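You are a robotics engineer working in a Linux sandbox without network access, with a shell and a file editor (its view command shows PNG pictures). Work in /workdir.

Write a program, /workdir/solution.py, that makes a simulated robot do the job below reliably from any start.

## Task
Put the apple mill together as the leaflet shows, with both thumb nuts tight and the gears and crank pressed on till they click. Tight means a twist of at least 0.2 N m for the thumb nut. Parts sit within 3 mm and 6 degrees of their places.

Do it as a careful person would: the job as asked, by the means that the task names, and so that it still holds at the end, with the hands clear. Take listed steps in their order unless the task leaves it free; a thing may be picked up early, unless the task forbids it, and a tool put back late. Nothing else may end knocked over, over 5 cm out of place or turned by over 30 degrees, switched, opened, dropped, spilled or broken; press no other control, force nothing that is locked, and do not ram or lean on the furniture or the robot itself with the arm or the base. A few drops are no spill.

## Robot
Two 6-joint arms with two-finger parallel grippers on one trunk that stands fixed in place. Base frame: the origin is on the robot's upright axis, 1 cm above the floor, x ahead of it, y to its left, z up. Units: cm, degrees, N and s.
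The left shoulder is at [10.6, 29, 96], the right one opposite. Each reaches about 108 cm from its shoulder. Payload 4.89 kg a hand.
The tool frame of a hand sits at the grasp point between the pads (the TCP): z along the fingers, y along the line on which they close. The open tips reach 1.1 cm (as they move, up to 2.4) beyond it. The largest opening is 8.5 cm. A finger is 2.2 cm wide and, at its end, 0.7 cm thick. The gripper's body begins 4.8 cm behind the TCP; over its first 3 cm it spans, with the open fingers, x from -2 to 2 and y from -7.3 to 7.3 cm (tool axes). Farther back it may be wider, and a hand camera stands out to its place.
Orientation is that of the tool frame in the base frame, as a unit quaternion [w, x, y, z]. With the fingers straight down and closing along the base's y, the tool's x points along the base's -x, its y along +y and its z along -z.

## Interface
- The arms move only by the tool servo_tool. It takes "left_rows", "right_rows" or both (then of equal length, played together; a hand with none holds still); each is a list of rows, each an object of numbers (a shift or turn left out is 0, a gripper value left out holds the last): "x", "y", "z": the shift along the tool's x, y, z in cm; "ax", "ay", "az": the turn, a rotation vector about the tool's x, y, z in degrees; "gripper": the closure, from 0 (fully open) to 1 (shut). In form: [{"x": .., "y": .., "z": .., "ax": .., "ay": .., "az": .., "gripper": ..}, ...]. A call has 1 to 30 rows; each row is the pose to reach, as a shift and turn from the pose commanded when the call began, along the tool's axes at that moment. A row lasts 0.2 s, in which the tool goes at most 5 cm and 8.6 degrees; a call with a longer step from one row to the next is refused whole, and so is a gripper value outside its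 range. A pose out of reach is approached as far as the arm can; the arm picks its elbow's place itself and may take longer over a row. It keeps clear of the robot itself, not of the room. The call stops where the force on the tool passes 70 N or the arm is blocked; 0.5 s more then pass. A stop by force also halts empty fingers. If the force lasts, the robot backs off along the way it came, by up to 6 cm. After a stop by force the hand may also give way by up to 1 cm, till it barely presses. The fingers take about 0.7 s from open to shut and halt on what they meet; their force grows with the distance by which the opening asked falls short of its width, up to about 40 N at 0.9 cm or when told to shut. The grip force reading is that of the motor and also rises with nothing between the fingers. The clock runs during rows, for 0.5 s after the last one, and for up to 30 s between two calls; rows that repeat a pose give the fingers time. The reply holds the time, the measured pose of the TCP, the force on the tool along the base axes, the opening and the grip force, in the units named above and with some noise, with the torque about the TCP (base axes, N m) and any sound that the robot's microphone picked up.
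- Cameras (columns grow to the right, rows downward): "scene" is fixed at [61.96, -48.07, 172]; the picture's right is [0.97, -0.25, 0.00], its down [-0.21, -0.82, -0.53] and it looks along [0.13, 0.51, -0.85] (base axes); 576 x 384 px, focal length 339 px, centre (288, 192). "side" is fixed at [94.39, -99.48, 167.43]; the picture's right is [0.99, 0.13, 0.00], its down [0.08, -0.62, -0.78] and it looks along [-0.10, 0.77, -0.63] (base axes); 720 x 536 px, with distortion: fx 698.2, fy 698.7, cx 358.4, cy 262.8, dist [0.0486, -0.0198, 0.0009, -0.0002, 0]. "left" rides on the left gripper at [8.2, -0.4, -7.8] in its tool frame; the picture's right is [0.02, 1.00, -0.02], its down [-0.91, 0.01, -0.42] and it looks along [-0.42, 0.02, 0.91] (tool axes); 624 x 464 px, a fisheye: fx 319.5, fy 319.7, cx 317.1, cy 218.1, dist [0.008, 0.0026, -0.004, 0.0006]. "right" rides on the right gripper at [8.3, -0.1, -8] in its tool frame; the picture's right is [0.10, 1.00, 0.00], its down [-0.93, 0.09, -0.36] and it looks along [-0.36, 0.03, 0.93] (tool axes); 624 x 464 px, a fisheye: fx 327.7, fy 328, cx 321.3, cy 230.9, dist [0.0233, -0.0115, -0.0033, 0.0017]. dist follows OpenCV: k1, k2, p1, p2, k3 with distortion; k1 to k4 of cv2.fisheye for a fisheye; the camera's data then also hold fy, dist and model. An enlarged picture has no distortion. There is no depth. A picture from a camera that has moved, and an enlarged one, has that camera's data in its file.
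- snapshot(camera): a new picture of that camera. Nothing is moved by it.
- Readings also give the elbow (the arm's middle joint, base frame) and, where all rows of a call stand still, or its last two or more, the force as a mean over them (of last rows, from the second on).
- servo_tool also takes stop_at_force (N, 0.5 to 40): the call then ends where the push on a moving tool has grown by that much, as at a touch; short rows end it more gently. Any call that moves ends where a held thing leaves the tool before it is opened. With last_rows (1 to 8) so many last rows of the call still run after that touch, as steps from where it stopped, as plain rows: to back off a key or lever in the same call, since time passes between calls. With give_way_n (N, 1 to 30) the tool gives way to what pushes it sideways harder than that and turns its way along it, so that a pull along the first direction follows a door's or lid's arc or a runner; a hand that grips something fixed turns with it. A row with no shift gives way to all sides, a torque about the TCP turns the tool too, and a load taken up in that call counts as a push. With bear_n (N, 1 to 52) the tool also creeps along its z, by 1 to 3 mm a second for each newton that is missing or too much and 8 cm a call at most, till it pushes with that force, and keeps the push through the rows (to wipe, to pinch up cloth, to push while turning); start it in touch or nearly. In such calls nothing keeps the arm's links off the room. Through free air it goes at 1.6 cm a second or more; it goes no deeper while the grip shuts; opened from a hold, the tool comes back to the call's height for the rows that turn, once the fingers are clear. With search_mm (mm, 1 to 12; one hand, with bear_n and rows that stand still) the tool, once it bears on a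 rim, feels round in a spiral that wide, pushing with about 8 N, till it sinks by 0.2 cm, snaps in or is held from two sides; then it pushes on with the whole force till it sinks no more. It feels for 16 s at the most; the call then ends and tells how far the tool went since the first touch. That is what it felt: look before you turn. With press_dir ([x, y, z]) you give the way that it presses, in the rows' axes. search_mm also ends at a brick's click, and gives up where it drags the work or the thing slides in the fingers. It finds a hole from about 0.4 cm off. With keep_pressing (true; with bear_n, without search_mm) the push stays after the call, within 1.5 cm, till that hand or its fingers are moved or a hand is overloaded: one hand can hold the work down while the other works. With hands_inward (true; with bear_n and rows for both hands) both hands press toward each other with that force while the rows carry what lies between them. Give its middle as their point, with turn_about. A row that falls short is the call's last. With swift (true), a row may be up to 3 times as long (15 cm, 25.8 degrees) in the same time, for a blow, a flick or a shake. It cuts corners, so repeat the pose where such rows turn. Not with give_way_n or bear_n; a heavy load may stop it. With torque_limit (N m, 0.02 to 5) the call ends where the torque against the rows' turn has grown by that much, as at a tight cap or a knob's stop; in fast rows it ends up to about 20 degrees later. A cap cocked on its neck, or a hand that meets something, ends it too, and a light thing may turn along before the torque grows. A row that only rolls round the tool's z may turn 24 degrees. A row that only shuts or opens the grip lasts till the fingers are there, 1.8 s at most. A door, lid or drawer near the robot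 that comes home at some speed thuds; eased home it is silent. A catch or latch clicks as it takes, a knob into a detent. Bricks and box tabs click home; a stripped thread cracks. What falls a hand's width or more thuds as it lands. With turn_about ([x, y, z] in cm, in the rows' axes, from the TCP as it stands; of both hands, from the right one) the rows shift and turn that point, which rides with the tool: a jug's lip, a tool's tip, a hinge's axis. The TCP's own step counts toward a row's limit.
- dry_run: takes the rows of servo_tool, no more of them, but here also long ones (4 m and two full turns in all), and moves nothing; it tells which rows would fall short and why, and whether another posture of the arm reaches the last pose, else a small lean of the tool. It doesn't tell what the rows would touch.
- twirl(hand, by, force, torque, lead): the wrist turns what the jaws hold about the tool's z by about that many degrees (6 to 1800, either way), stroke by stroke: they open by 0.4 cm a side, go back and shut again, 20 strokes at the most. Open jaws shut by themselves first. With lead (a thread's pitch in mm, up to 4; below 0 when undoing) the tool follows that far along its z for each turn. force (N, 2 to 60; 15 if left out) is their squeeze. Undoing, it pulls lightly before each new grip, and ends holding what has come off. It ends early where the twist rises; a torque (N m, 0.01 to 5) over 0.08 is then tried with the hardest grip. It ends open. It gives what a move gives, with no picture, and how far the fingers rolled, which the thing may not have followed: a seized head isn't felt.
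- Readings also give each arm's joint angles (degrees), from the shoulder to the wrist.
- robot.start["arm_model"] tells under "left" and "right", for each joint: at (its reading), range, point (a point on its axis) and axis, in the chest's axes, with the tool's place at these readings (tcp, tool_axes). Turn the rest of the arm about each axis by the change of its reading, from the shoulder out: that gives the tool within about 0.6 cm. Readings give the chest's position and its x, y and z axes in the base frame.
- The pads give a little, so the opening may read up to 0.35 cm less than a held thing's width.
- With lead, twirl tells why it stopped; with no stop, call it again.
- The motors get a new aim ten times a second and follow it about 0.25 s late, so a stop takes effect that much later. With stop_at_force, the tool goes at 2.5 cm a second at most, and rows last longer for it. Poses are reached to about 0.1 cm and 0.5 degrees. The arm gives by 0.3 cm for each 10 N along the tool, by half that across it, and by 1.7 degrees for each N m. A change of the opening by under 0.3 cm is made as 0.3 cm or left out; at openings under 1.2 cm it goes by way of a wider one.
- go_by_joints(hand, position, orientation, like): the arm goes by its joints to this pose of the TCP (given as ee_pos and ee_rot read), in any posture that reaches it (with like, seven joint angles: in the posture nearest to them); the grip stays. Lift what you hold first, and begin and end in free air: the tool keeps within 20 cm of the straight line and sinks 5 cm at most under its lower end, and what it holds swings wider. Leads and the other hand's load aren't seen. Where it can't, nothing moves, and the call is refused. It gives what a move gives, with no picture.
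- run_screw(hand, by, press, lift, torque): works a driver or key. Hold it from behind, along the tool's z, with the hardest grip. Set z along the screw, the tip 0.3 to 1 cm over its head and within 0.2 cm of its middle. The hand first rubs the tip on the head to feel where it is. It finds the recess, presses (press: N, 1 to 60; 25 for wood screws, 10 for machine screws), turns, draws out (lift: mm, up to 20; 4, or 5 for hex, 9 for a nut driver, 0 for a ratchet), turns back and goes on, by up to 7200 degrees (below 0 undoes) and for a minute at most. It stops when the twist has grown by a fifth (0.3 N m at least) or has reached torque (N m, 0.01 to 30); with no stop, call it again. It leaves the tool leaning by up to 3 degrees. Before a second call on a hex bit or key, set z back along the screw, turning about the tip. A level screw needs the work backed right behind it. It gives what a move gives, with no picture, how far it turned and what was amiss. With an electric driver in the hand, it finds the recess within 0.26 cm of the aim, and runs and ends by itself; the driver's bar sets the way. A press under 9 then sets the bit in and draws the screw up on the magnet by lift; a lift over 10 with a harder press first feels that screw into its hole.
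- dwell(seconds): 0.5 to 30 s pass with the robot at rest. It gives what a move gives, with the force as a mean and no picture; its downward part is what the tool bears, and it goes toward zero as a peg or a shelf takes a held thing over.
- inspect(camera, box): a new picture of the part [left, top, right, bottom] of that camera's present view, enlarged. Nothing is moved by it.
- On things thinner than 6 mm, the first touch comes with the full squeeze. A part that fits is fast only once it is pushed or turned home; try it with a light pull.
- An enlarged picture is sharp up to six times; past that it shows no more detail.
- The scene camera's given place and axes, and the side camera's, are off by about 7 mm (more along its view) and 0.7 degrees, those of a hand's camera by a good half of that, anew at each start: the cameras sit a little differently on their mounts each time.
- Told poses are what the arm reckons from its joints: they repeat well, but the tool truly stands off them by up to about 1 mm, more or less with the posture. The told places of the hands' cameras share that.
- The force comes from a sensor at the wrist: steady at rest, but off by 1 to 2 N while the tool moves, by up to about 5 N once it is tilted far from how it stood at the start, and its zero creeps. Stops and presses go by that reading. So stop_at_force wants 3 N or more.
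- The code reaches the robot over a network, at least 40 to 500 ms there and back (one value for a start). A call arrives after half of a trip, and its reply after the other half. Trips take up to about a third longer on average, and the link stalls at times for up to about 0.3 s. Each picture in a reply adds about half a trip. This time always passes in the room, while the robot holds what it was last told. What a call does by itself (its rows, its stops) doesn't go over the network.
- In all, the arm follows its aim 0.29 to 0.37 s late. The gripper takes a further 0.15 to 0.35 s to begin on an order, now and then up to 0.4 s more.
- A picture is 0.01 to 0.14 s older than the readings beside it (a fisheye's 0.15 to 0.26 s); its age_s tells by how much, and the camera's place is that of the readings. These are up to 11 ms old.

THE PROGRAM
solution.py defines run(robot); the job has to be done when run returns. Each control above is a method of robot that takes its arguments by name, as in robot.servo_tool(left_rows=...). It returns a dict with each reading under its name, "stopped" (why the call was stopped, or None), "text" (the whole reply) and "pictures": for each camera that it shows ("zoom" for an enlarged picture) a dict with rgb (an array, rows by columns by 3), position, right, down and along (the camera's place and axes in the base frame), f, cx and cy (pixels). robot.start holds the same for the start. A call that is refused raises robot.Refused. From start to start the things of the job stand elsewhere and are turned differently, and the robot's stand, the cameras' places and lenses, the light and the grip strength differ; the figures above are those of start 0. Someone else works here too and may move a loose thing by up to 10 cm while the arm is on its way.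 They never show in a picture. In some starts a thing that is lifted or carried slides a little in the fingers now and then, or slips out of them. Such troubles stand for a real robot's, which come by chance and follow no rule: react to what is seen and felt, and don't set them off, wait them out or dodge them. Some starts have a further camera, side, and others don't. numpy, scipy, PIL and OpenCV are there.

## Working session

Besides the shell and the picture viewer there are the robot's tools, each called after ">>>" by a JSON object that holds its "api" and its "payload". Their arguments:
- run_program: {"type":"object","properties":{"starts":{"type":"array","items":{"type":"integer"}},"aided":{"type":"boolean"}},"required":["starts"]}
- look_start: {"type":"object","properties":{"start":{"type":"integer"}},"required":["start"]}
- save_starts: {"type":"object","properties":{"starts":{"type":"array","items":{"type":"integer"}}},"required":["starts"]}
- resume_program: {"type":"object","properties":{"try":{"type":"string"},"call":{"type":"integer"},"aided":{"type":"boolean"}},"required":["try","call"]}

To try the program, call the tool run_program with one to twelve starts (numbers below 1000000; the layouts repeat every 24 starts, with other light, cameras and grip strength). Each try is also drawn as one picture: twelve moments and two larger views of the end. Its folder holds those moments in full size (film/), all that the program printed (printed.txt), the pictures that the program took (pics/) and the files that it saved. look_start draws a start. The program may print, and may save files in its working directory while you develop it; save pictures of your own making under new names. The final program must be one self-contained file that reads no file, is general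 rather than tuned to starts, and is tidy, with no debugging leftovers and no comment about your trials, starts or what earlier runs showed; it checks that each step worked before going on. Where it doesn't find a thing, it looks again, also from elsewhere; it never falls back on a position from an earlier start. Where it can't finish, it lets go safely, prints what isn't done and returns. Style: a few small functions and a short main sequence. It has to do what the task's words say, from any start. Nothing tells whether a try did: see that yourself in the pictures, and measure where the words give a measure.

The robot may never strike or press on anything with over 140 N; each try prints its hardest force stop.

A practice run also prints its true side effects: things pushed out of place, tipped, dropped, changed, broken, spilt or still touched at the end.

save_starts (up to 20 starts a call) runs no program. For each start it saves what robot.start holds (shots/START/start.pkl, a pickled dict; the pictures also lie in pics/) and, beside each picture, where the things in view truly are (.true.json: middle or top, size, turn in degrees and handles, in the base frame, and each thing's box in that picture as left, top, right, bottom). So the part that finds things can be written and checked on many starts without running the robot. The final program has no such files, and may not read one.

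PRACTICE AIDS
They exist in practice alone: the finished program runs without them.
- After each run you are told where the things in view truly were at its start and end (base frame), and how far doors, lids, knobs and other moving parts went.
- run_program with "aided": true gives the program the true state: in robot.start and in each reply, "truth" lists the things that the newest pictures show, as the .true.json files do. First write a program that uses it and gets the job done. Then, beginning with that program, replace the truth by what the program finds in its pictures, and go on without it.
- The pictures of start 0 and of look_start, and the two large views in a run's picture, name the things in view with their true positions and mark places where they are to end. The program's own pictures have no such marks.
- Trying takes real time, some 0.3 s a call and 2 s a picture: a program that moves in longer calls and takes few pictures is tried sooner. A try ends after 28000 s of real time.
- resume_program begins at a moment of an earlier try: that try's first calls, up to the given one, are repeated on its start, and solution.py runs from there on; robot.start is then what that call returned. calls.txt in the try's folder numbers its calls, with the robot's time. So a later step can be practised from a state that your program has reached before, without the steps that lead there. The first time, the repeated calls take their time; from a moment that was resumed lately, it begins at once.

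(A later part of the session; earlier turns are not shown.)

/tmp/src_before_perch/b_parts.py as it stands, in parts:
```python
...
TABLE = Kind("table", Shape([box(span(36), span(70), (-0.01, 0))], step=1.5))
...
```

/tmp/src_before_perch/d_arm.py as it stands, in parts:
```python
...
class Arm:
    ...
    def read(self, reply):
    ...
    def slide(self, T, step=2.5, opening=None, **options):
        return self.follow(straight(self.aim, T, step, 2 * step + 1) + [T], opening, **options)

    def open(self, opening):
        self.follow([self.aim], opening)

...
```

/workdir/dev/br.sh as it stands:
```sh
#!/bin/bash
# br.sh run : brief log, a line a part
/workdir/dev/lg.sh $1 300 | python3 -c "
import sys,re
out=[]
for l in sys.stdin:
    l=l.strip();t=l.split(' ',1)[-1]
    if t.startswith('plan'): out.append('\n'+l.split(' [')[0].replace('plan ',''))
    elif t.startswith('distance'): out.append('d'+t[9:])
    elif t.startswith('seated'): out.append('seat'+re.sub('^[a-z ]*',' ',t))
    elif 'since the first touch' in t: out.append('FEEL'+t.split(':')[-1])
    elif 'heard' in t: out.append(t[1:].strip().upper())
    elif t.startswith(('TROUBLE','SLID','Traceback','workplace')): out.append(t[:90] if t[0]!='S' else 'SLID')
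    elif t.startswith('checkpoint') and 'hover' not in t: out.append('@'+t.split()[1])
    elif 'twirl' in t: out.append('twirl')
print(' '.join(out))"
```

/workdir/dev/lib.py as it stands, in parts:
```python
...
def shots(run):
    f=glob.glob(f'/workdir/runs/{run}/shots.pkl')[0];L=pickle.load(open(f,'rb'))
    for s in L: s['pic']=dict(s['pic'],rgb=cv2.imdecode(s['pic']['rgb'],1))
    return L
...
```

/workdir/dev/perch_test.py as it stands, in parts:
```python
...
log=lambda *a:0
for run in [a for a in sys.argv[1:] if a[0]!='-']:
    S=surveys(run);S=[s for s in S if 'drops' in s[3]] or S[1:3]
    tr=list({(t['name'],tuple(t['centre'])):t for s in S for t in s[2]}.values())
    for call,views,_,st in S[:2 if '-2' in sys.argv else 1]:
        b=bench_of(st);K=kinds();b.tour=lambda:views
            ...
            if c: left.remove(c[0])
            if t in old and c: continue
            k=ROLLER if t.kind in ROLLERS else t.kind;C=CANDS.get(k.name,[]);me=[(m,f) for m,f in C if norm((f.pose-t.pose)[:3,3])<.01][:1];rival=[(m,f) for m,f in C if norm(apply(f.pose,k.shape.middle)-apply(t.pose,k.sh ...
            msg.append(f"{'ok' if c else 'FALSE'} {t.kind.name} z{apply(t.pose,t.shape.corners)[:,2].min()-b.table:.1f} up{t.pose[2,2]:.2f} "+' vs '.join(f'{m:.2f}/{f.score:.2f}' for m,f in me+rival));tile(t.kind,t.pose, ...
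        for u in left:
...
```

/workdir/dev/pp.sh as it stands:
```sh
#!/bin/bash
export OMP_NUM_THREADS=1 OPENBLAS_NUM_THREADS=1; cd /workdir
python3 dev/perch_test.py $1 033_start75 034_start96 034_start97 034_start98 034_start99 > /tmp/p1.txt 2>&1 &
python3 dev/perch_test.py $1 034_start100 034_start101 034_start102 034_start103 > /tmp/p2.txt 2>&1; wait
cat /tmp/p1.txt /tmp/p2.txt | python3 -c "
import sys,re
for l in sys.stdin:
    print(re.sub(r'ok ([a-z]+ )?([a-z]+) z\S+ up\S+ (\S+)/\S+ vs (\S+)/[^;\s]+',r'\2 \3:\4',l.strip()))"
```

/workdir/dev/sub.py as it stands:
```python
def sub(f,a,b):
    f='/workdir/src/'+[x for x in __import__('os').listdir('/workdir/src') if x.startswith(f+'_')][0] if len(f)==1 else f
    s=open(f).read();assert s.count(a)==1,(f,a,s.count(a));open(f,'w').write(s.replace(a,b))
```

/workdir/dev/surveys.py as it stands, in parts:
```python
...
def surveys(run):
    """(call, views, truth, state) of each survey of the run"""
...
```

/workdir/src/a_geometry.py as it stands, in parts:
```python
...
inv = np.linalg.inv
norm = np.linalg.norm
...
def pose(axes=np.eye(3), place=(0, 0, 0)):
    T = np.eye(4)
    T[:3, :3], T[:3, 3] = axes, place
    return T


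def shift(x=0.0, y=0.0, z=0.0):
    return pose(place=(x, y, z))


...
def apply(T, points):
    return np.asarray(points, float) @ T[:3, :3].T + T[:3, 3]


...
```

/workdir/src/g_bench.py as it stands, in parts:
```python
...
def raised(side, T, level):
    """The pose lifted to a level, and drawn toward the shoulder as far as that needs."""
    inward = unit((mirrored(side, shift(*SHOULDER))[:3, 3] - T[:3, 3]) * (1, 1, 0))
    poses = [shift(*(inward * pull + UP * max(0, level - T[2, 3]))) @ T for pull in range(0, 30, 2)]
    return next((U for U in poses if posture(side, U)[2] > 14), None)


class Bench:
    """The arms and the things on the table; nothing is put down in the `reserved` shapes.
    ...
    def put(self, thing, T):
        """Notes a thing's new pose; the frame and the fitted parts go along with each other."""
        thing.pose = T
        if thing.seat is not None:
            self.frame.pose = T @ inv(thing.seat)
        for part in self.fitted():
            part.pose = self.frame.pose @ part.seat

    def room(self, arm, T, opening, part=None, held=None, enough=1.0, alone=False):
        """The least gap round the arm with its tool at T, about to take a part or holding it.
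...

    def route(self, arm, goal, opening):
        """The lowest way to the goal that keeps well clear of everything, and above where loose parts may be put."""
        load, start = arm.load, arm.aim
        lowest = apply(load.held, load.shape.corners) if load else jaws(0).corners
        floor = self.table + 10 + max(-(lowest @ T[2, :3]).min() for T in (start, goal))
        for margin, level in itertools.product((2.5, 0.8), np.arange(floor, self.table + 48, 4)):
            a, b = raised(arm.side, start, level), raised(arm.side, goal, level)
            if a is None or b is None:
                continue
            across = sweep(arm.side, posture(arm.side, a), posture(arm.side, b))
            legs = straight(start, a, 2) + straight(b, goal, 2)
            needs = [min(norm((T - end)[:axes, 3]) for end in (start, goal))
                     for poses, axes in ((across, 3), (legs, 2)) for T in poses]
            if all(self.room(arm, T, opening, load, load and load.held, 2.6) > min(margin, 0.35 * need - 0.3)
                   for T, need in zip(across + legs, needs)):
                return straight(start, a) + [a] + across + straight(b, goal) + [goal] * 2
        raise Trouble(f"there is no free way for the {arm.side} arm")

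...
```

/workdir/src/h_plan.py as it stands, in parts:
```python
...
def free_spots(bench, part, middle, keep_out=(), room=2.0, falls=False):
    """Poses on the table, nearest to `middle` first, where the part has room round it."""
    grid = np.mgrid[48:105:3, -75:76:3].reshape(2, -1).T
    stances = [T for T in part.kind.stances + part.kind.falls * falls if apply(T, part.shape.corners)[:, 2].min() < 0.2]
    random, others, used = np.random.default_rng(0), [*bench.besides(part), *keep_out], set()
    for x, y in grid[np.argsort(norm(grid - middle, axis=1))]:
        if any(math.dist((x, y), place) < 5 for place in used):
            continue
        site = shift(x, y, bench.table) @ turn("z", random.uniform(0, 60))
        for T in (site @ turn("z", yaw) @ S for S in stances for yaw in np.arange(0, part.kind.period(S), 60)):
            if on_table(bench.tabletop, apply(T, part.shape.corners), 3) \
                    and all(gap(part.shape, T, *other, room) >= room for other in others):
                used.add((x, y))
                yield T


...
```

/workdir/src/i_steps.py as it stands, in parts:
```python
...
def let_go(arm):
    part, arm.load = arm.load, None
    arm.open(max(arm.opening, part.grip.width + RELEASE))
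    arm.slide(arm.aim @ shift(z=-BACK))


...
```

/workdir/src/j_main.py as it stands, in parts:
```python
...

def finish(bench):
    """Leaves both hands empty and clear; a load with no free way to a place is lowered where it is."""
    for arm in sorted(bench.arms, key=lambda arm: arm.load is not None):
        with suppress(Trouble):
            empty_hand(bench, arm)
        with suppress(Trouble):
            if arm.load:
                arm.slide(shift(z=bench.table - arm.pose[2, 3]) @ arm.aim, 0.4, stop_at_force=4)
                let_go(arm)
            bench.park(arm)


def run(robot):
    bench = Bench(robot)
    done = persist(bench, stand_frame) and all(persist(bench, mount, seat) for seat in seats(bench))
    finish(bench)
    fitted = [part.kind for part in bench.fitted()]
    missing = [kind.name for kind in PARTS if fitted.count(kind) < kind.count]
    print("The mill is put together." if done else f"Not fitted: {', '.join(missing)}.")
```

```bash
cd /workdir && python3 - <<'EOF'
exec(open('dev/sub.py').read())
s=open('src/j_main.py').read()
a=s.index('def finish');b=s.index('def run')
s=s[:a]+'''def lower_load(bench, arm):
    if arm.load:
        with suppress(Trouble):
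            arm.slide(shift(z=bench.table - arm.pose[2, 3]) @ arm.aim, 0.4, stop_at_force=4)
        let_go(arm)


def finish(bench):
    """Leaves both hands empty and clear; a load with no free way to a place is lowered where it is."""
    for arm in sorted(bench.arms, key=lambda arm: arm.load is not None):
        for step in (empty_hand, empty_hand, lower_load, Bench.park):
            with suppress(Trouble):
                step(bench, arm)


'''+s[b:]
open('src/j_main.py','w').write(s)
sub('g','''        """The lowest way to the goal that keeps well clear of everything, and above where loose parts may be put."""
        load, start = arm.load, arm.aim
''','''        """The lowest way to the goal that keeps well clear of everything, and above where loose parts may be put.

        A load is drawn away from the table's edge as it rises."""
        load, start = arm.load, arm.aim
        is_loose = load and self.room(arm, start, opening, load, load.held) >= 1
        rises = [shift(*self.inland(load.pose[:3, 3])) @ start, start] if is_loose else [start]
''')
sub('g','''        for margin, level in itertools.product((2.5, 0.8), np.arange(floor, self.table + 48, 4)):
            a, b = raised(arm.side, start, level), raised(arm.side, goal, level)''','''        for margin, level, rise in itertools.product((2.5, 0.8), np.arange(floor, self.table + 48, 4), rises):
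            a, b = raised(arm.side, rise, level), raised(arm.side, goal, level)''')
sub('g','''    def route(self''','''    def inland(self, points):
        """The shifts that would bring the points well inside the table's edge."""
        local, most = apply(inv(self.tabletop), points)[..., :2], TABLE.shape.corners[:, :2].max(0) - 14
        return (np.clip(local, -most, most) - local) @ self.tabletop[:2, :2].T

    def route(self''')
sub('h','''    for x, y in grid[np.argsort(norm(grid - middle, axis=1))]:''','''    edginess = norm(bench.inland(np.c_[grid, np.zeros(len(grid))]), axis=1)
    for x, y in grid[np.argsort(norm(grid - middle, axis=1) + 3 * edginess)]:''')
sub('h','''nearest to `middle` first, where''','''near `middle` and away from the edge first, where''')
EOF
python3 - <<'EOF'
exec(open('/workdir/dev/sub.py').read())
sub('/workdir/dev/perch_test.py','''    S=surveys(run);S=[s for s in S if 'drops' in s[3]] or S[1:3]
    tr=list({(t['name'],tuple(t['centre'])):t for s in S for t in s[2]}.values())
''','''    run,*at=run.split(':');S=surveys(run)
    if at:
        S=[s for s in S if s[0]==int(at[0])];d=glob.glob(f'/workdir/runs/{run}*')[0];FT=pickle.load(open(d+'/states.pkl','rb'))['fits'];L=pickle.load(open(d+'/shots.pkl','rb'))
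        m=re.findall(r'DROP ([a-z ]+) (way|seat) \\[(.*?)\\]',open(d+'/log.txt').read().split(f'checkpoint {at[0]} survey')[0])[-1]
        T=[f for f in FT if f['name']==m[0] and L[f['shot']]['call']<int(at[0])-20][-1]['pose'].copy();T[:3,3]=np.float64(m[2].split());S[0][3].setdefault('drops',[(m[0],T)])
        if at[1:]: S[0][3]['things'].pop()
    else: S=[s for s in S if 'drops' in s[3]] or S[1:3]
    tr=list({(t['name'],tuple(t['centre'])):t for s in S for t in s[2]}.values())
''')
sub('/workdir/dev/perch_test.py',"            if t in old and c: continue","            if t in old and (c or not tr or t.seat is not None): continue")
sub('/workdir/dev/perch_test.py',"{'ok' if c else 'FALSE'} {t.kind.name}","{'ok' if c else 'FALSE '+str(t.pose[:3,3].round(1))} {t.kind.name}")
EOF
dev/br.sh 035_start82 | tail -1 | cut -c1-250; dev/br.sh 035_start83 | grep "DROP thumb" | cut -c1-200
export OMP_NUM_THREADS=1 OPENBLAS_NUM_THREADS=1
python3 dev/perch_test.py 035_start105:800 035_start106:163 035_start106:424 > /tmp/p1.txt 2>&1 & python3 dev/perch_test.py 035_start107:339:1 035_start82:620:1 > /tmp/p2.txt 2>&1; wait; cat /tmp/p1.txt /tmp/p2.txt | cut -c1-400
```

```text
1140 small gear left 6.6 direct TROUBLE DROP small gear seat [74.78 2.99 86.4] HEARD: THUD TROUBLE let go @440 TROUBLE there is no way to move the small gear @470 TROUBLE there is no way to move the small gear @500 TROUBLE the small gear is not to be
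897 thumb nut right .6 direct TROUBLE DROP thumb nut way [79.59 -16.64 95.54] HEARD: THUD TROUBLE let go @322 
035_start105 800 16 s MISSED scraper board [73.3, 23.6, 87.6] tilt 37 
035_start106 163 17 s MISSED scraper board [65.9, 5.8, 87.9] tilt 41 
035_start106 424 1 s FALSE [62.5  7.2 75.8] bearing bar z-0.2 up-0.10 ; MISSED bearing bar [73.3, -2.2, 87.7] tilt 0 
035_start107 339 15 s FALSE [ 58.4 -15.6  74.5] bearing bar z-0.0 up-0.02 0.99/0.51 vs 1.71/0.80; MISSED bearing bar [70.6, -2.6, 85.8] tilt 0 1.71/0.80/351
035_start82 620 25 s FALSE [94.6 41.2 75. ] finger guard z0.0 up1.00 ; ok small gear z1.7 up1.00 1.14/0.54 vs 0.41/0.34; MISSED finger guard [96.0, 42.2, 76.0] tilt 0 
```

```bash
cd /workdir && dev/pp.sh
```

```text
033_start75 76 18 s dish 1.26:0.18; MISSED hopper [102.0, -6.0, 77.4] tilt 0
034_start96 217 98 s hopper 2.39:-0.03; board 1.52:1.05; board 1.05:1.52; gear 1.19:0.02; gear 0.87:0.23; bar 1.82:0.76; nut 1.34:1.14; nut 1.14:1.34
034_start97 301 104 s hopper 2.64:0.11; board 1.45:1.62; bar 1.94:1.50; bar 1.50:1.94; nut 1.04:0.94; nut 0.94:1.04; MISSED large gear [100.2, -41.4, 77.7] tilt 61 -0.04/0.24/1228
034_start98 139 93 s guard 2.26:1.43; board 1.89:0.71; crank 2.02:0.63; gear 1.44:0.79; nut 1.34:0.90; nut 0.90:1.34
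034_start99 204 85 s guard 2.36:1.48; crank 1.96:0.68; gear 1.91:0.68; bar 2.61:1.49; bar 1.49:2.61; MISSED thumb nut [72.8, 25.8, 87.0] tilt 137 0.73/0.48/387
034_start100 199 130 s hopper 1.89:0.29; guard 2.04:0.82; board 1.54:0.58; crank 2.18:0.39; gear 1.28:-0.06; gear 1.10:-0.04; nut 1.62:0.21
034_start101 205 115 s hopper 1.66:-0.10; guard 2.63:0.58; crank 1.70:0.41; bar 1.70:1.69; bar 1.69:1.70; nut 2.15:0.56; FALSE [ 65.4 -27.5  75.3] thumb nut z1.7 up0.96 0.57/0.42 vs 0.56/0.40; MISSED scraper board [28.7, -8.0, 0.1] tilt 93 ; MISSED thumb nut [98.4, -19.6, 74.8] tilt 90 0.56/0.40/360
034_start102 174 149 s guard 1.17:0.53; dish 1.22:0.35; roller 1.54:0.54; board 1.98:1.81; board 1.81:1.98; crank 1.29:0.65; gear 1.54:0.47; gear 1.89:0.38; bar 1.98:1.07
034_start103 195 118 s board 2.01:1.43; board 1.43:2.01; crank 0.73:0.51; gear 1.60:0.38; bar 1.94:1.67; bar 1.67:1.94; nut 1.22:1.37; MISSED hopper [86.0, 21.8, 81.4] tilt 56 0.37/0.32/2749
```

```bash
cd /workdir && wc -l src/* && cat src/head.py src/a_geometry.py src/b_parts.py
```

```text
   213 src/a_geometry.py
   203 src/b_parts.py
   170 src/c_vision.py
   185 src/d_arm.py
    57 src/e_calibrate.py
   167 src/f_find.py
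   262 src/g_bench.py
   258 src/h_plan.py
    16 src/head.py
   406 src/i_steps.py
    60 src/j_main.py
  1997 total
import copy
import itertools
import math
import re
from collections import namedtuple
from contextlib import suppress
from functools import cached_property, lru_cache
from operator import itemgetter

import cv2
import numpy as np
from scipy import ndimage
from scipy.sparse import csgraph, csr_matrix
from scipy.spatial import ConvexHull
from scipy.spatial.transform import Rotation
from scipy.stats import trim_mean
# ---------------------------------------------------------------- poses and solids

UP = np.array([0.0, 0.0, 1.0])
inv = np.linalg.inv
norm = np.linalg.norm
first = itemgetter(0)


def pose(axes=np.eye(3), place=(0, 0, 0)):
    T = np.eye(4)
    T[:3, :3], T[:3, 3] = axes, place
    return T


def shift(x=0.0, y=0.0, z=0.0):
    return pose(place=(x, y, z))


def turn(axis, degrees):
    i, j = {"x": (1, 2), "y": (2, 0), "z": (0, 1)}[axis]
    c, s = math.cos(math.radians(degrees)), math.sin(math.radians(degrees))
    T = np.eye(4)
    T[i, i], T[i, j], T[j, i], T[j, j] = c, -s, s, c
    return T


def motion(v):
    """The pose for six numbers: a shift in cm and a rotation vector in degrees."""
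    return pose(cv2.Rodrigues(np.radians(np.asarray(v[3:6], float)))[0], v[:3])


def numbers(T):
    return np.r_[T[:3, 3], Rotation.from_matrix(T[:3, :3]).as_rotvec(degrees=True)]


def apply(T, points):
    return np.asarray(points, float) @ T[:3, :3].T + T[:3, 3]


def unit(v):
    return np.asarray(v, float) / (norm(v, axis=-1, keepdims=True) + 1e-12)


def apart(A, B):
    """Distance and angle between two poses."""
    cosine = (np.sum(A[:3, :3] * B[:3, :3]) - 1) / 2
    return norm(A[:3, 3] - B[:3, 3]), math.degrees(math.acos(min(1.0, max(-1.0, cosine))))


def between(A, B, share):
    return A @ motion(numbers(inv(A) @ B) * share)


def heading(T):
    return math.degrees(math.atan2(T[1, 0], T[0, 0]))


def wrap(angle, period=360.0):
    return (angle + period / 2) % period - period / 2


DOWN = turn("y", 180)
SIDES = (-1, 1)

# A convex solid between two outlines; `cone` is (foot, head, foot radius, head radius) if it is round.
Solid = namedtuple("Solid", "low high cone", defaults=[None])


def box(x, y, z):
    outline = [(x[0], y[0]), (x[1], y[0]), (x[1], y[1]), (x[0], y[1])]
    return prism(outline, z)


def prism(outline, z):
    return Solid(*(np.array([(x, y, level) for x, y in outline], float) for level in z))


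def span(half, middle=0.0):
    return middle - half, middle + half


def circle(radius, count):
    angles = np.arange(count) * 2 * np.pi / count
    return radius * np.c_[np.cos(angles), np.sin(angles), np.zeros(count)]


def lathe(*profile):
    """Round solids about z; the profile lists (z, radius) from foot to head."""
    return [Solid(circle(r0, 12) + z0 * UP, circle(r1, 12) + z1 * UP, (z0 * UP, z1 * UP, r0, r1))
            for (z0, r0), (z1, r1) in zip(profile, profile[1:]) if z1 > z0]


def placed(T, solids):
    return [Solid(apply(T, s.low), apply(T, s.high), s.cone and (*apply(T, s.cone[:2]), *s.cone[2:]))
            for s in solids]


def twice(solids):
    return solids + placed(turn("z", 180), solids)


def line(a, b, step):
    """Edge samples (place and direction) along a straight line."""
    count = max(1, round(norm(np.subtract(b, a)) / step + 0.013))
    shares = (np.arange(count)[:, None] + 0.5) / count
    return np.c_[a + shares * np.subtract(b, a), np.tile(unit(np.subtract(b, a)), (count, 1))]


def loop(corners, step):
    return [line(a, b, step) for a, b in zip(corners, np.roll(corners, 1, 0))]


def ring(middle, radius, step, axis=UP):
    """Edge samples round a circle."""
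    u = unit(np.cross(axis, (0.3, 0.5, 0.8)))
    rays = circle(1, max(10, round(2 * np.pi * radius / step)))[:, :2] @ [u, np.cross(axis, u)]
    return np.c_[middle + radius * rays, np.cross(axis, rays)]


class Shape:
    """A union of convex solids, with the edges that a camera can see on it."""

    def __init__(self, solids, marks=(), step=0.4):
        self.solids, self.marks, self.step = solids, marks, step
        corners = [np.vstack(s[:2]) for s in solids]
        self.bounds = np.array([(c.min(0), c.max(0)) for c in corners])
        boxes = [np.c_[np.vstack([-np.eye(3), np.eye(3)]), np.r_[low, -high]] for low, high in self.bounds]
        faces = [np.unique(np.vstack([ConvexHull(c).equations] + ([] if s.cone else [b])).round(5), axis=0)
                 for s, c, b in zip(solids, corners, boxes)]
        most = max(map(len, faces))
        self.planes = np.array([f[np.arange(most) % len(f)] for f in faces], np.float32)
        self.corners = np.vstack(corners)
        self.middle = (self.corners.min(0) + self.corners.max(0)) / 2
        self.radius = norm(self.corners - self.middle, axis=1).max()

    def distance(self, points, near=slice(None)):
        """Signed distance of the points from the shape (a lower bound outside it)."""
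        planes = self.planes[near]
        heights = np.float32(points) @ planes[..., :3].reshape(-1, 3).T + planes[..., 3].ravel()
        return heights.reshape(len(points), len(planes), -1).max(2).min(1)

    def hides(self, points, eye):
        """Which of the points the shape hides from the eye."""
        rays = eye - points
        lengths = norm(rays, axis=1, keepdims=True)
        normals = self.planes[..., :3].reshape(-1, 3).T
        heights = np.float32(points) @ normals + self.planes[..., 3].ravel() + np.float32(0.015)
        slopes = np.float32(rays / lengths) @ normals + np.float32(1e-9)
        cuts, slopes = (a.reshape(len(points), *self.planes.shape[:2]) for a in (-heights / slopes, slopes))
        enter = np.maximum(np.where(slopes < 0, cuts, -1e9).max(2), 0.02)
        leave = np.minimum(np.where(slopes >= 0, cuts, 1e9).min(2), lengths)
        return (enter < leave).any(1)

    @cached_property
    def creases(self):
        straight, curved = [np.zeros((0, 6))], list(self.marks)
        for s in self.solids:
            if s.cone:
                axis = unit(s.cone[1] - s.cone[0])
                curved += [ring(s.cone[k], s.cone[2 + k], self.step, axis) for k in (0, 1)]
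            else:
                for starts, ends in ((s.low, np.roll(s.low, 1, 0)), (s.high, np.roll(s.high, 1, 0)), s[:2]):
                    straight += [line(a, b, self.step) for a, b in zip(starts, ends) if norm(a - b) > 0.15]
        edges = np.vstack(straight)
        if len(edges):
            u = unit(np.cross(edges[:, 3:], (0.31, 0.52, 0.79)))
            v = np.cross(edges[:, 3:], u)
            filled = sum(self.distance(edges[:, :3] + c * u + s * v) < 0 for c, s, _ in circle(0.04, 24))
            edges = edges[(abs(filled - 12) > 1) & (filled < 23)]
        edges = np.vstack([edges, *curved])
        return edges[np.sort(np.unique(edges[:, :3].round(2), axis=0, return_index=True)[1])]

    def edges(self, eye):
        """Creases, and the outlines of round solids as seen from the eye."""
        found = [self.creases]
        for a, b, ra, rb in (s.cone for s in self.solids if s.cone):
            axis, ray = unit(b - a), eye - a
            across = ray - axis * (ray @ axis)
            cosine = (ra + (rb - ra) * (ray @ axis) / norm(b - a)) / (norm(across) + 1e-9)
            if abs(cosine) < 0.9:
                for side in SIDES:
                    out = unit(across) * cosine + side * np.cross(axis, unit(across)) * math.sqrt(1 - cosine ** 2)
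                    found.append(line(a + ra * out, b + rb * out, self.step / 1.5))
        return np.vstack(found)

    @cached_property
    def skin(self):
        """Points all over the surface and one within each solid, for collision checks."""
        points = []
        for s in self.solids:
            count = math.ceil(norm(s.high - s.low, axis=1).max() / 0.8)
            for share in np.linspace(0, 1, count + 1):
                outline = s.low + share * (s.high - s.low)
                points += [outline] + [side[:, :3] for side in loop(outline, 0.8)]
        points = np.vstack(points)
        points = points[self.distance(points) > -0.05]
        points = points[np.unique((points / 0.6).round(), axis=0, return_index=True)[1]]
        return np.vstack([points] + [np.vstack(s[:2]).mean(0) for s in self.solids])

    def closest(self, points, enough):
        """The least distance of any of the points from the shape, or `enough` if it is more."""
        low, high = self.bounds[:, 0] - enough, self.bounds[:, 1] + enough
        points = points[((points > low.min(0)) & (points < high.max(0))).all(1)]
        near = ((points.max(0, initial=-1e9) > low) & (points.min(0, initial=1e9) < high)).all(1)
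        return min(enough, self.distance(points, near).min()) if near.any() else enough


def gap(a, A, b, B, enough=1.0):
    """The distance between two shapes at their poses (below 0 if they overlap), or `enough` if it is more."""
    if norm(apply(A, a.middle) - apply(B, b.middle)) > a.radius + b.radius + enough:
        return enough
    T = inv(B) @ A
    return min(b.closest(apply(T, a.skin), enough), a.closest(apply(inv(T), b.skin), enough))
# ---------------------------------------------------------------- the parts and how to hold them

WIDEST, PAD, ROUGH = 8.53, 2.2, 6


def tip_reach(opening):
    """How far the finger tips stand out beyond the TCP."""
    return 1.1 + 5.7 * (math.sqrt(1 - ((opening / 2 - 0.52) / 5.7) ** 2) - 0.756)


class Grip:
    """The tool's pose in the part's frame, the width between the pads, and how much less good this grip is.

    A rough grip serves to shift a part on the table or to turn it over, but not to fit it."""

    def __init__(self, pose, width, cost):
        self.pose, self.width, self.cost, self.rough = pose, width, cost, cost == ROUGH


def pinches(site, width, tilts, cost=0.0):
    """Grips whose pads reach down to the site and close along its y, leaning about that line."""
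    grips = []
    for tilt in tilts:
        corner = -np.sign(tilt) * PAD / 2
        T = site @ DOWN @ shift(corner * max(-1, 1 - abs(tilt) / 45)) @ turn("y", tilt)
        T = T @ shift(-corner, 0, -tip_reach(width))
        grips += [Grip(T @ turn("z", flip), width, cost) for flip in (0, 180)]
    return grips


def turns(axis, count):
    return [turn(axis, 360 * k / count) for k in range(count)]


class Kind:
    """A sort of part: `alike` are the turns that leave it as it is, `stances` the ways it is laid on the table,
    and `falls` the other ways in which it can come to rest."""

    def __init__(self, name, shape, alike=turns("z", 2), stances=(np.eye(4),), grips=(), count=1, falls=()):
        self.name, self.shape, self.stances, self.grips, self.count = name, shape, list(stances), grips, count
        self.alike = np.array(alike)
        self.falls = [shift(z=-apply(T, shape.corners)[:, 2].min()) @ T for T in falls]

    def period(self, stance):
        """The least turn on the table after which it looks the same."""
        return 360 / sum((stance @ self.alike @ inv(stance))[:, 2, 2] > 0.999)


TILTS, STEEP_TILTS, SLANTS = range(-50, 51, 10), range(-60, 61, 10), (-50, -35, 35, 50)
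ACROSS, ON_SIDE, ON_END = turn("z", 90), turn("x", 90), turn("y", 90)
WALL, WALL_TOP, AXLE, AXLE_HEIGHT, HOPPER_HEIGHT = 7.1, 12.15, 2.9, 11.47, 14.48


def frame():
    """Its label faces -y; the rollers lie along y."""
    wall = span(0.9, WALL)
    half = [box(span(2.25), wall, (1.8, WALL_TOP)), box((5.87, 11), span(4.85), (1.45, 1.8))]
    half += placed(shift(0, WALL), lathe((WALL_TOP, 0.4), (14.15, 0.4), (14.3, 0.3)))
    for s in SIDES:
        for x0, x1, top in ((2.25, 3.55, 10.87), (3.55, 6.07, WALL_TOP), (6.07, 7.13, 8.05), (7.13, 8.2, WALL_TOP)):
            half.append(box((s * x0, s * x1), wall, (1.8, top)))
        half.append(box((s * 6.07, s * 7.13), (6.65, 8), (8.05, WALL_TOP)))
        half += placed(shift(s * 4.8, WALL), lathe((WALL_TOP, 0.28), (12.55, 0.28), (12.98, 0.15)))
    base = [box(span(11), y, z) for y, z in (((-12, 9.5), (0, 1.45)), ((-12, -4.85), (1.45, 1.8)),
                                             ((4.85, 9.5), (1.45, 1.8)))]
    label = apply(shift(y=-8.02) @ turn("x", 90), box(span(3.53), (3.5, 5.37), (0, 0)).low)
    grips = [g for s in SIDES for g in pinches(shift(0, s * WALL, 9.9), 1.8, range(-30, 31, 15), max(s, 0))]
    return Kind("frame", Shape(twice(half) + base, loop(label, 0.4)), [np.eye(4)], grips=grips)


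def dish():
    def outline(inset):
        corners = [np.array([5.05 * sx, 4.05 * sy, 0]) + circle(0.7 - inset, 8)[(2 * k + n) % 8]
                   for k, (sx, sy) in enumerate(((1, 1), (-1, 1), (-1, -1), (1, -1))) for n in range(3)]
        return np.array(corners)

    outer, inner = outline(0), outline(0.28)
    walls = [prism(np.array([outer[k - 1], outer[k], inner[k], inner[k - 1]])[:, :2], (0.3, 4.45)) for k in range(12)]
    grips = [g for y in (-1.5, 0, 1.5) for g in pinches(shift(5.61, y, 2.2) @ ACROSS, 0.28, TILTS, abs(y) / 3)]
    grips += pinches(shift(0, 4.61, 2.2), 0.28, TILTS)
    return Kind("pulp dish", Shape(walls + [prism(outer[:, :2], (0, 0.3))]), grips=grips, falls=[ON_SIDE, ON_END])


def roller(name, *tip, count=1):
    """It lies along y, with its long end toward -y."""
    profile = [(-9.65, 0.6), (-6.1, 0.6), (-6.1, 0.73), (-5.86, 1.0), (-4.17, 1.0), (-4.17, 2.68)]
    profile += [(-z, radius) for z, radius in profile[:0:-1]] + list(tip)
    grips = [g for tilt in TILTS for g in pinches(ACROSS @ turn("y", tilt) @ shift(z=(tilt / 80) ** 2 - 1.2), 5.3, [0])]
    stances = [shift(z=height) for height in (4.0, 2.68)]
    return Kind(name, Shape(placed(turn("x", 90), lathe(*profile))), turns("y", 48), stances, grips, count)


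def board():
    thick = span(0.5)
    solids = [box(thick, span(6.59), (0, 4.05)), box(thick, span(6), (4.05, 7.82)), box(span(0.9), span(4), (0, 0.6))]
    ears = twice([box(thick, (3.1, 6), (7.82, 8.65))])
    grips = [g for tilt in TILTS for g in pinches(shift(z=5.7 + (tilt / 50) ** 2) @ ACROSS, 1.0, [tilt])]
    for s, tilt in itertools.product(SIDES, (42, 50)):
        grips += pinches(shift(0.5, 4.55 * s, 7.85) @ turn("y", tilt), 2.9, [0], ROUGH)
    grips += pinches(shift(-0.3, 0, 3.91) @ ON_END @ ACROSS, 7.8, (-35, 0, 35), ROUGH)
    return Kind("scraper board", Shape(solids + ears), grips=grips, count=2, falls=[turn("y", 92.8)])


def bar():
    holes = [ring((x, 0, z), 0.33 if x else 0.44, 0.2) for x in (-4.8, 0, 4.8) for z in (0, 1.2)]
    over = shift(z=1.2) @ turn("x", 180)
    grips = [g for x in (0, -3, 3) for g in pinches(shift(x, 0, 0.22), 1.7, STEEP_TILTS, abs(x))]
    grips += [g for x in (-5.5, 0, 5.5) for yaw in (-20, 20)
              for g in pinches(shift(x, 0, 0.22) @ turn("z", yaw), 2.1, SLANTS, ROUGH)]
    grips += pinches(shift(0, -0.63, 0.6) @ inv(ON_SIDE), 1.2, SLANTS, ROUGH)
    alike = [T @ side for T in turns("z", 2) for side in (np.eye(4), over)]
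    shape = Shape([box(span(7.8), span(0.85), (0, 1.2))], holes)
    return Kind("bearing bar", shape, alike, grips=grips, count=2, falls=[ON_SIDE, ON_END])


def nut():
    shape = Shape(lathe((0, 0.76), (0.8, 0.76), (0.8, 1.42), (2, 1.42)), [ring(z * UP, 0.42, 0.15) for z in (0, 2)], 0.2)
    grips = [g for tilt in TILTS for g in pinches(shift(z=0.6 - abs(tilt) / 130), 2.8, [tilt])]
    grips += [g for tilt in (45, 125, 135, 145) for g in pinches(shift(-0.3, 0, 0.92) @ turn("y", tilt), 2.8, [0], ROUGH)]
    return Kind("thumb nut", shape, turns("z", 24), grips=grips, count=2, falls=[DOWN, ON_END, turn("y", 50.5)])


def gear(name, teeth, root, pitch, tip, bore):
    """Its hub points along z."""
    flank = [(root - 0.1, 0.33), (pitch, 0.27), (tip, 0.09)]
    tooth = prism([(x, -y) for x, y in flank] + flank[::-1], (0, 1.4))
    solids = lathe((0, root), (1.4, root), (1.4, 1.2), (2.8, 1.2)) + [placed(T, [tooth])[0] for T in turns("z", teeth)]
    shape = Shape(solids, [ring(z * UP, bore, 0.15) for z in (0, 2.8)], 0.3)
    half_pitch = turn("z", 180 / teeth)
    flat = apply(half_pitch, shape.corners)[:, 0].max()
    grips = pinches(shift(z=1.55), 2.4, STEEP_TILTS)
    for tilt in (115, 125, 135, 145):
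        grips += pinches(shift(z=0.7) @ half_pitch @ turn("y", tilt) @ shift(z=-1), 2 * flat, [0], ROUGH)
    leaning = turn("y", 180 - math.degrees(math.atan2(1.4, flat - 1.2)))
    return Kind(name, shape, turns("z", teeth), grips=grips, falls=[T @ half_pitch for T in (DOWN, ON_END, leaning)])


def crank():
    """Its hub stands on z, and its arm points along -y."""
    handle = placed(shift(y=-6.15), lathe((0.65, 0.69), (1.95, 1.1), (5.17, 1.1), (5.67, 0.79)))
    shape = Shape(lathe((0, 1.3), (2.2, 1.3)) + [box(span(0.78), (-6.87, -1.1), (0.01, 0.65))] + handle,
                  [ring(z * UP, 0.61, 0.15) for z in (0, 2.2)], 0.3)
    stances = [shift(z=1.3) @ turn("x", 1.9) @ turn("y", 90 * s) for s in SIDES] + [np.eye(4)]
    grips = [g for tilt in range(-90, 91, 15) for g in pinches(shift(0.5 * np.sign(tilt), 0, 0.8), 2.6, [tilt])]
    grips += pinches(shift(z=0.3) @ ACROSS, 2.6, range(-30, 61, 15))
    for s, roll in itertools.product(SIDES, (-15, 0, 15)):
        site = shift(0, -6.15, 3.6) @ turn("z", roll) @ turn("y", 90 * s) @ shift(z=abs(roll) / 75 - 0.5)
        grips += pinches(site, 2.2, range(-45, 46, 15), ROUGH)
    grips += [g for s in SIDES for g in pinches(shift(z=1.1) @ turn("y", 90 * s) @ shift(z=-0.8) @ ACROSS, 2.2, STEEP_TILTS, 1)]
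    return Kind("crank", shape, [np.eye(4)], stances, grips)


def hopper():
    def corner(z):
        share = max(0, z - 2.3) / 6.2
        return 6 + 3 * share, 5 + 1.8 * share

    def side(z):
        x, y = corner(z)
        return np.array([(-x, y, z), (x, y, z), (x - 0.63, y - 0.62, z), (0.63 - x, y - 0.62, z)])

    def end(z, start=-99, stop=99):
        x, y = corner(z)
        return np.array([(x, max(start, -y), z), (x, min(stop, y), z),
                         (x - 0.63, min(stop, y - 0.62), z), (x - 0.63, max(start, 0.62 - y), z)])

    half = [Solid(side(0), side(2.3)), Solid(side(2.3), side(8.5)), Solid(end(0), end(2.3)), Solid(end(2.3), end(7.7)),
            Solid(end(7.7, stop=-1.25), end(8.5, stop=-1.25)), Solid(end(7.7, 1.25), end(8.5, 1.25)),
            box((6, 6.85), span(3), (1.2, 1.92))]
    grips = pinches(shift(0, 5.7, 5.8) @ turn("x", -16.2), 0.6, range(-40, 41, 10))
    grips += pinches(shift(7.1, 0, 5.2) @ ACROSS @ turn("x", 25.8), 0.57, range(-20, 21, 10), 0.5)
    return Kind("hopper", Shape(twice(half)), grips=grips, falls=[turn("x", 78), turn("y", 73.6)])


def guard():
    wide = span(1.2)
    solids = [box(span(10.2), wide, (0.5, 2.2)), box(span(7.7), wide, (0, 0.5))] + twice([box((8.73, 10.2), wide, (0, 0.5))])
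    grips = [g for x in (0, -4, 4) for g in pinches(shift(x, 0, 0.3), 2.4, TILTS, abs(x) / 2)]
    grips += pinches(shift(0, -0.9, 1.1) @ inv(ON_SIDE), 2.2, SLANTS, ROUGH) + pinches(shift(z=1.9) @ DOWN, 2.4, SLANTS, ROUGH)
    return Kind("finger guard", Shape(solids), grips=grips, falls=[ON_SIDE, ON_END, DOWN])


def rest():
    spans = ((-7, -5.2, 4.08), (-5.2, -3.8, 3.4), (-3.8, 3.8, 4.08), (3.8, 5.2, 3.4), (5.2, 7, 4.08))
    wall = [box((x0, x1), (6.5, 7.7), (0.45, top)) for x0, x1, top in spans]
    return Kind("roller rest", Shape([box(span(7), span(8), (0, 0.45))] + twice(wall)))


def crate():
    mouth = box(span(12.2), span(8.2), (6.4, 6.4)).low
    return Kind("apple crate", Shape([box(span(12.9), span(8.9), (0, 6.4))], loop(mouth, 0.8), 0.8))


FRAME, DISH, BOARD, BAR, NUT, CRANK, HOPPER, GUARD = frame(), dish(), board(), bar(), nut(), crank(), hopper(), guard()
ROLLER = roller("roller", (9.65, 0.6), count=2)
LONG_ROLLER = roller("long roller", (12.8, 0.6), (13.1, 0.43))
SHORT_ROLLER = roller("short roller", (8.15, 0.6), (8.15, 0.45), (10.5, 0.45), (10.8, 0.3))
SMALL_GEAR, LARGE_GEAR = gear("small gear", 12, 2.0, 2.49, 2.83, 0.47), gear("large gear", 16, 2.81, 3.33, 3.67, 0.63)
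ROLLERS, GEARS = (LONG_ROLLER, SHORT_ROLLER), (SMALL_GEAR, LARGE_GEAR)
PARTS = (DISH, *ROLLERS, BOARD, BAR, NUT, *GEARS, CRANK, HOPPER, GUARD)
REST, CRATE = rest(), crate()
TABLE = Kind("table", Shape([box(span(36), span(70), (-0.01, 0))], step=1.5))
LEAFLET = Kind("leaflet", Shape([Solid(box((0, 19.3), span(21), (0, 0)).low, box((15.3, 16), span(21), (26.5, 26.5)).low)]))
```

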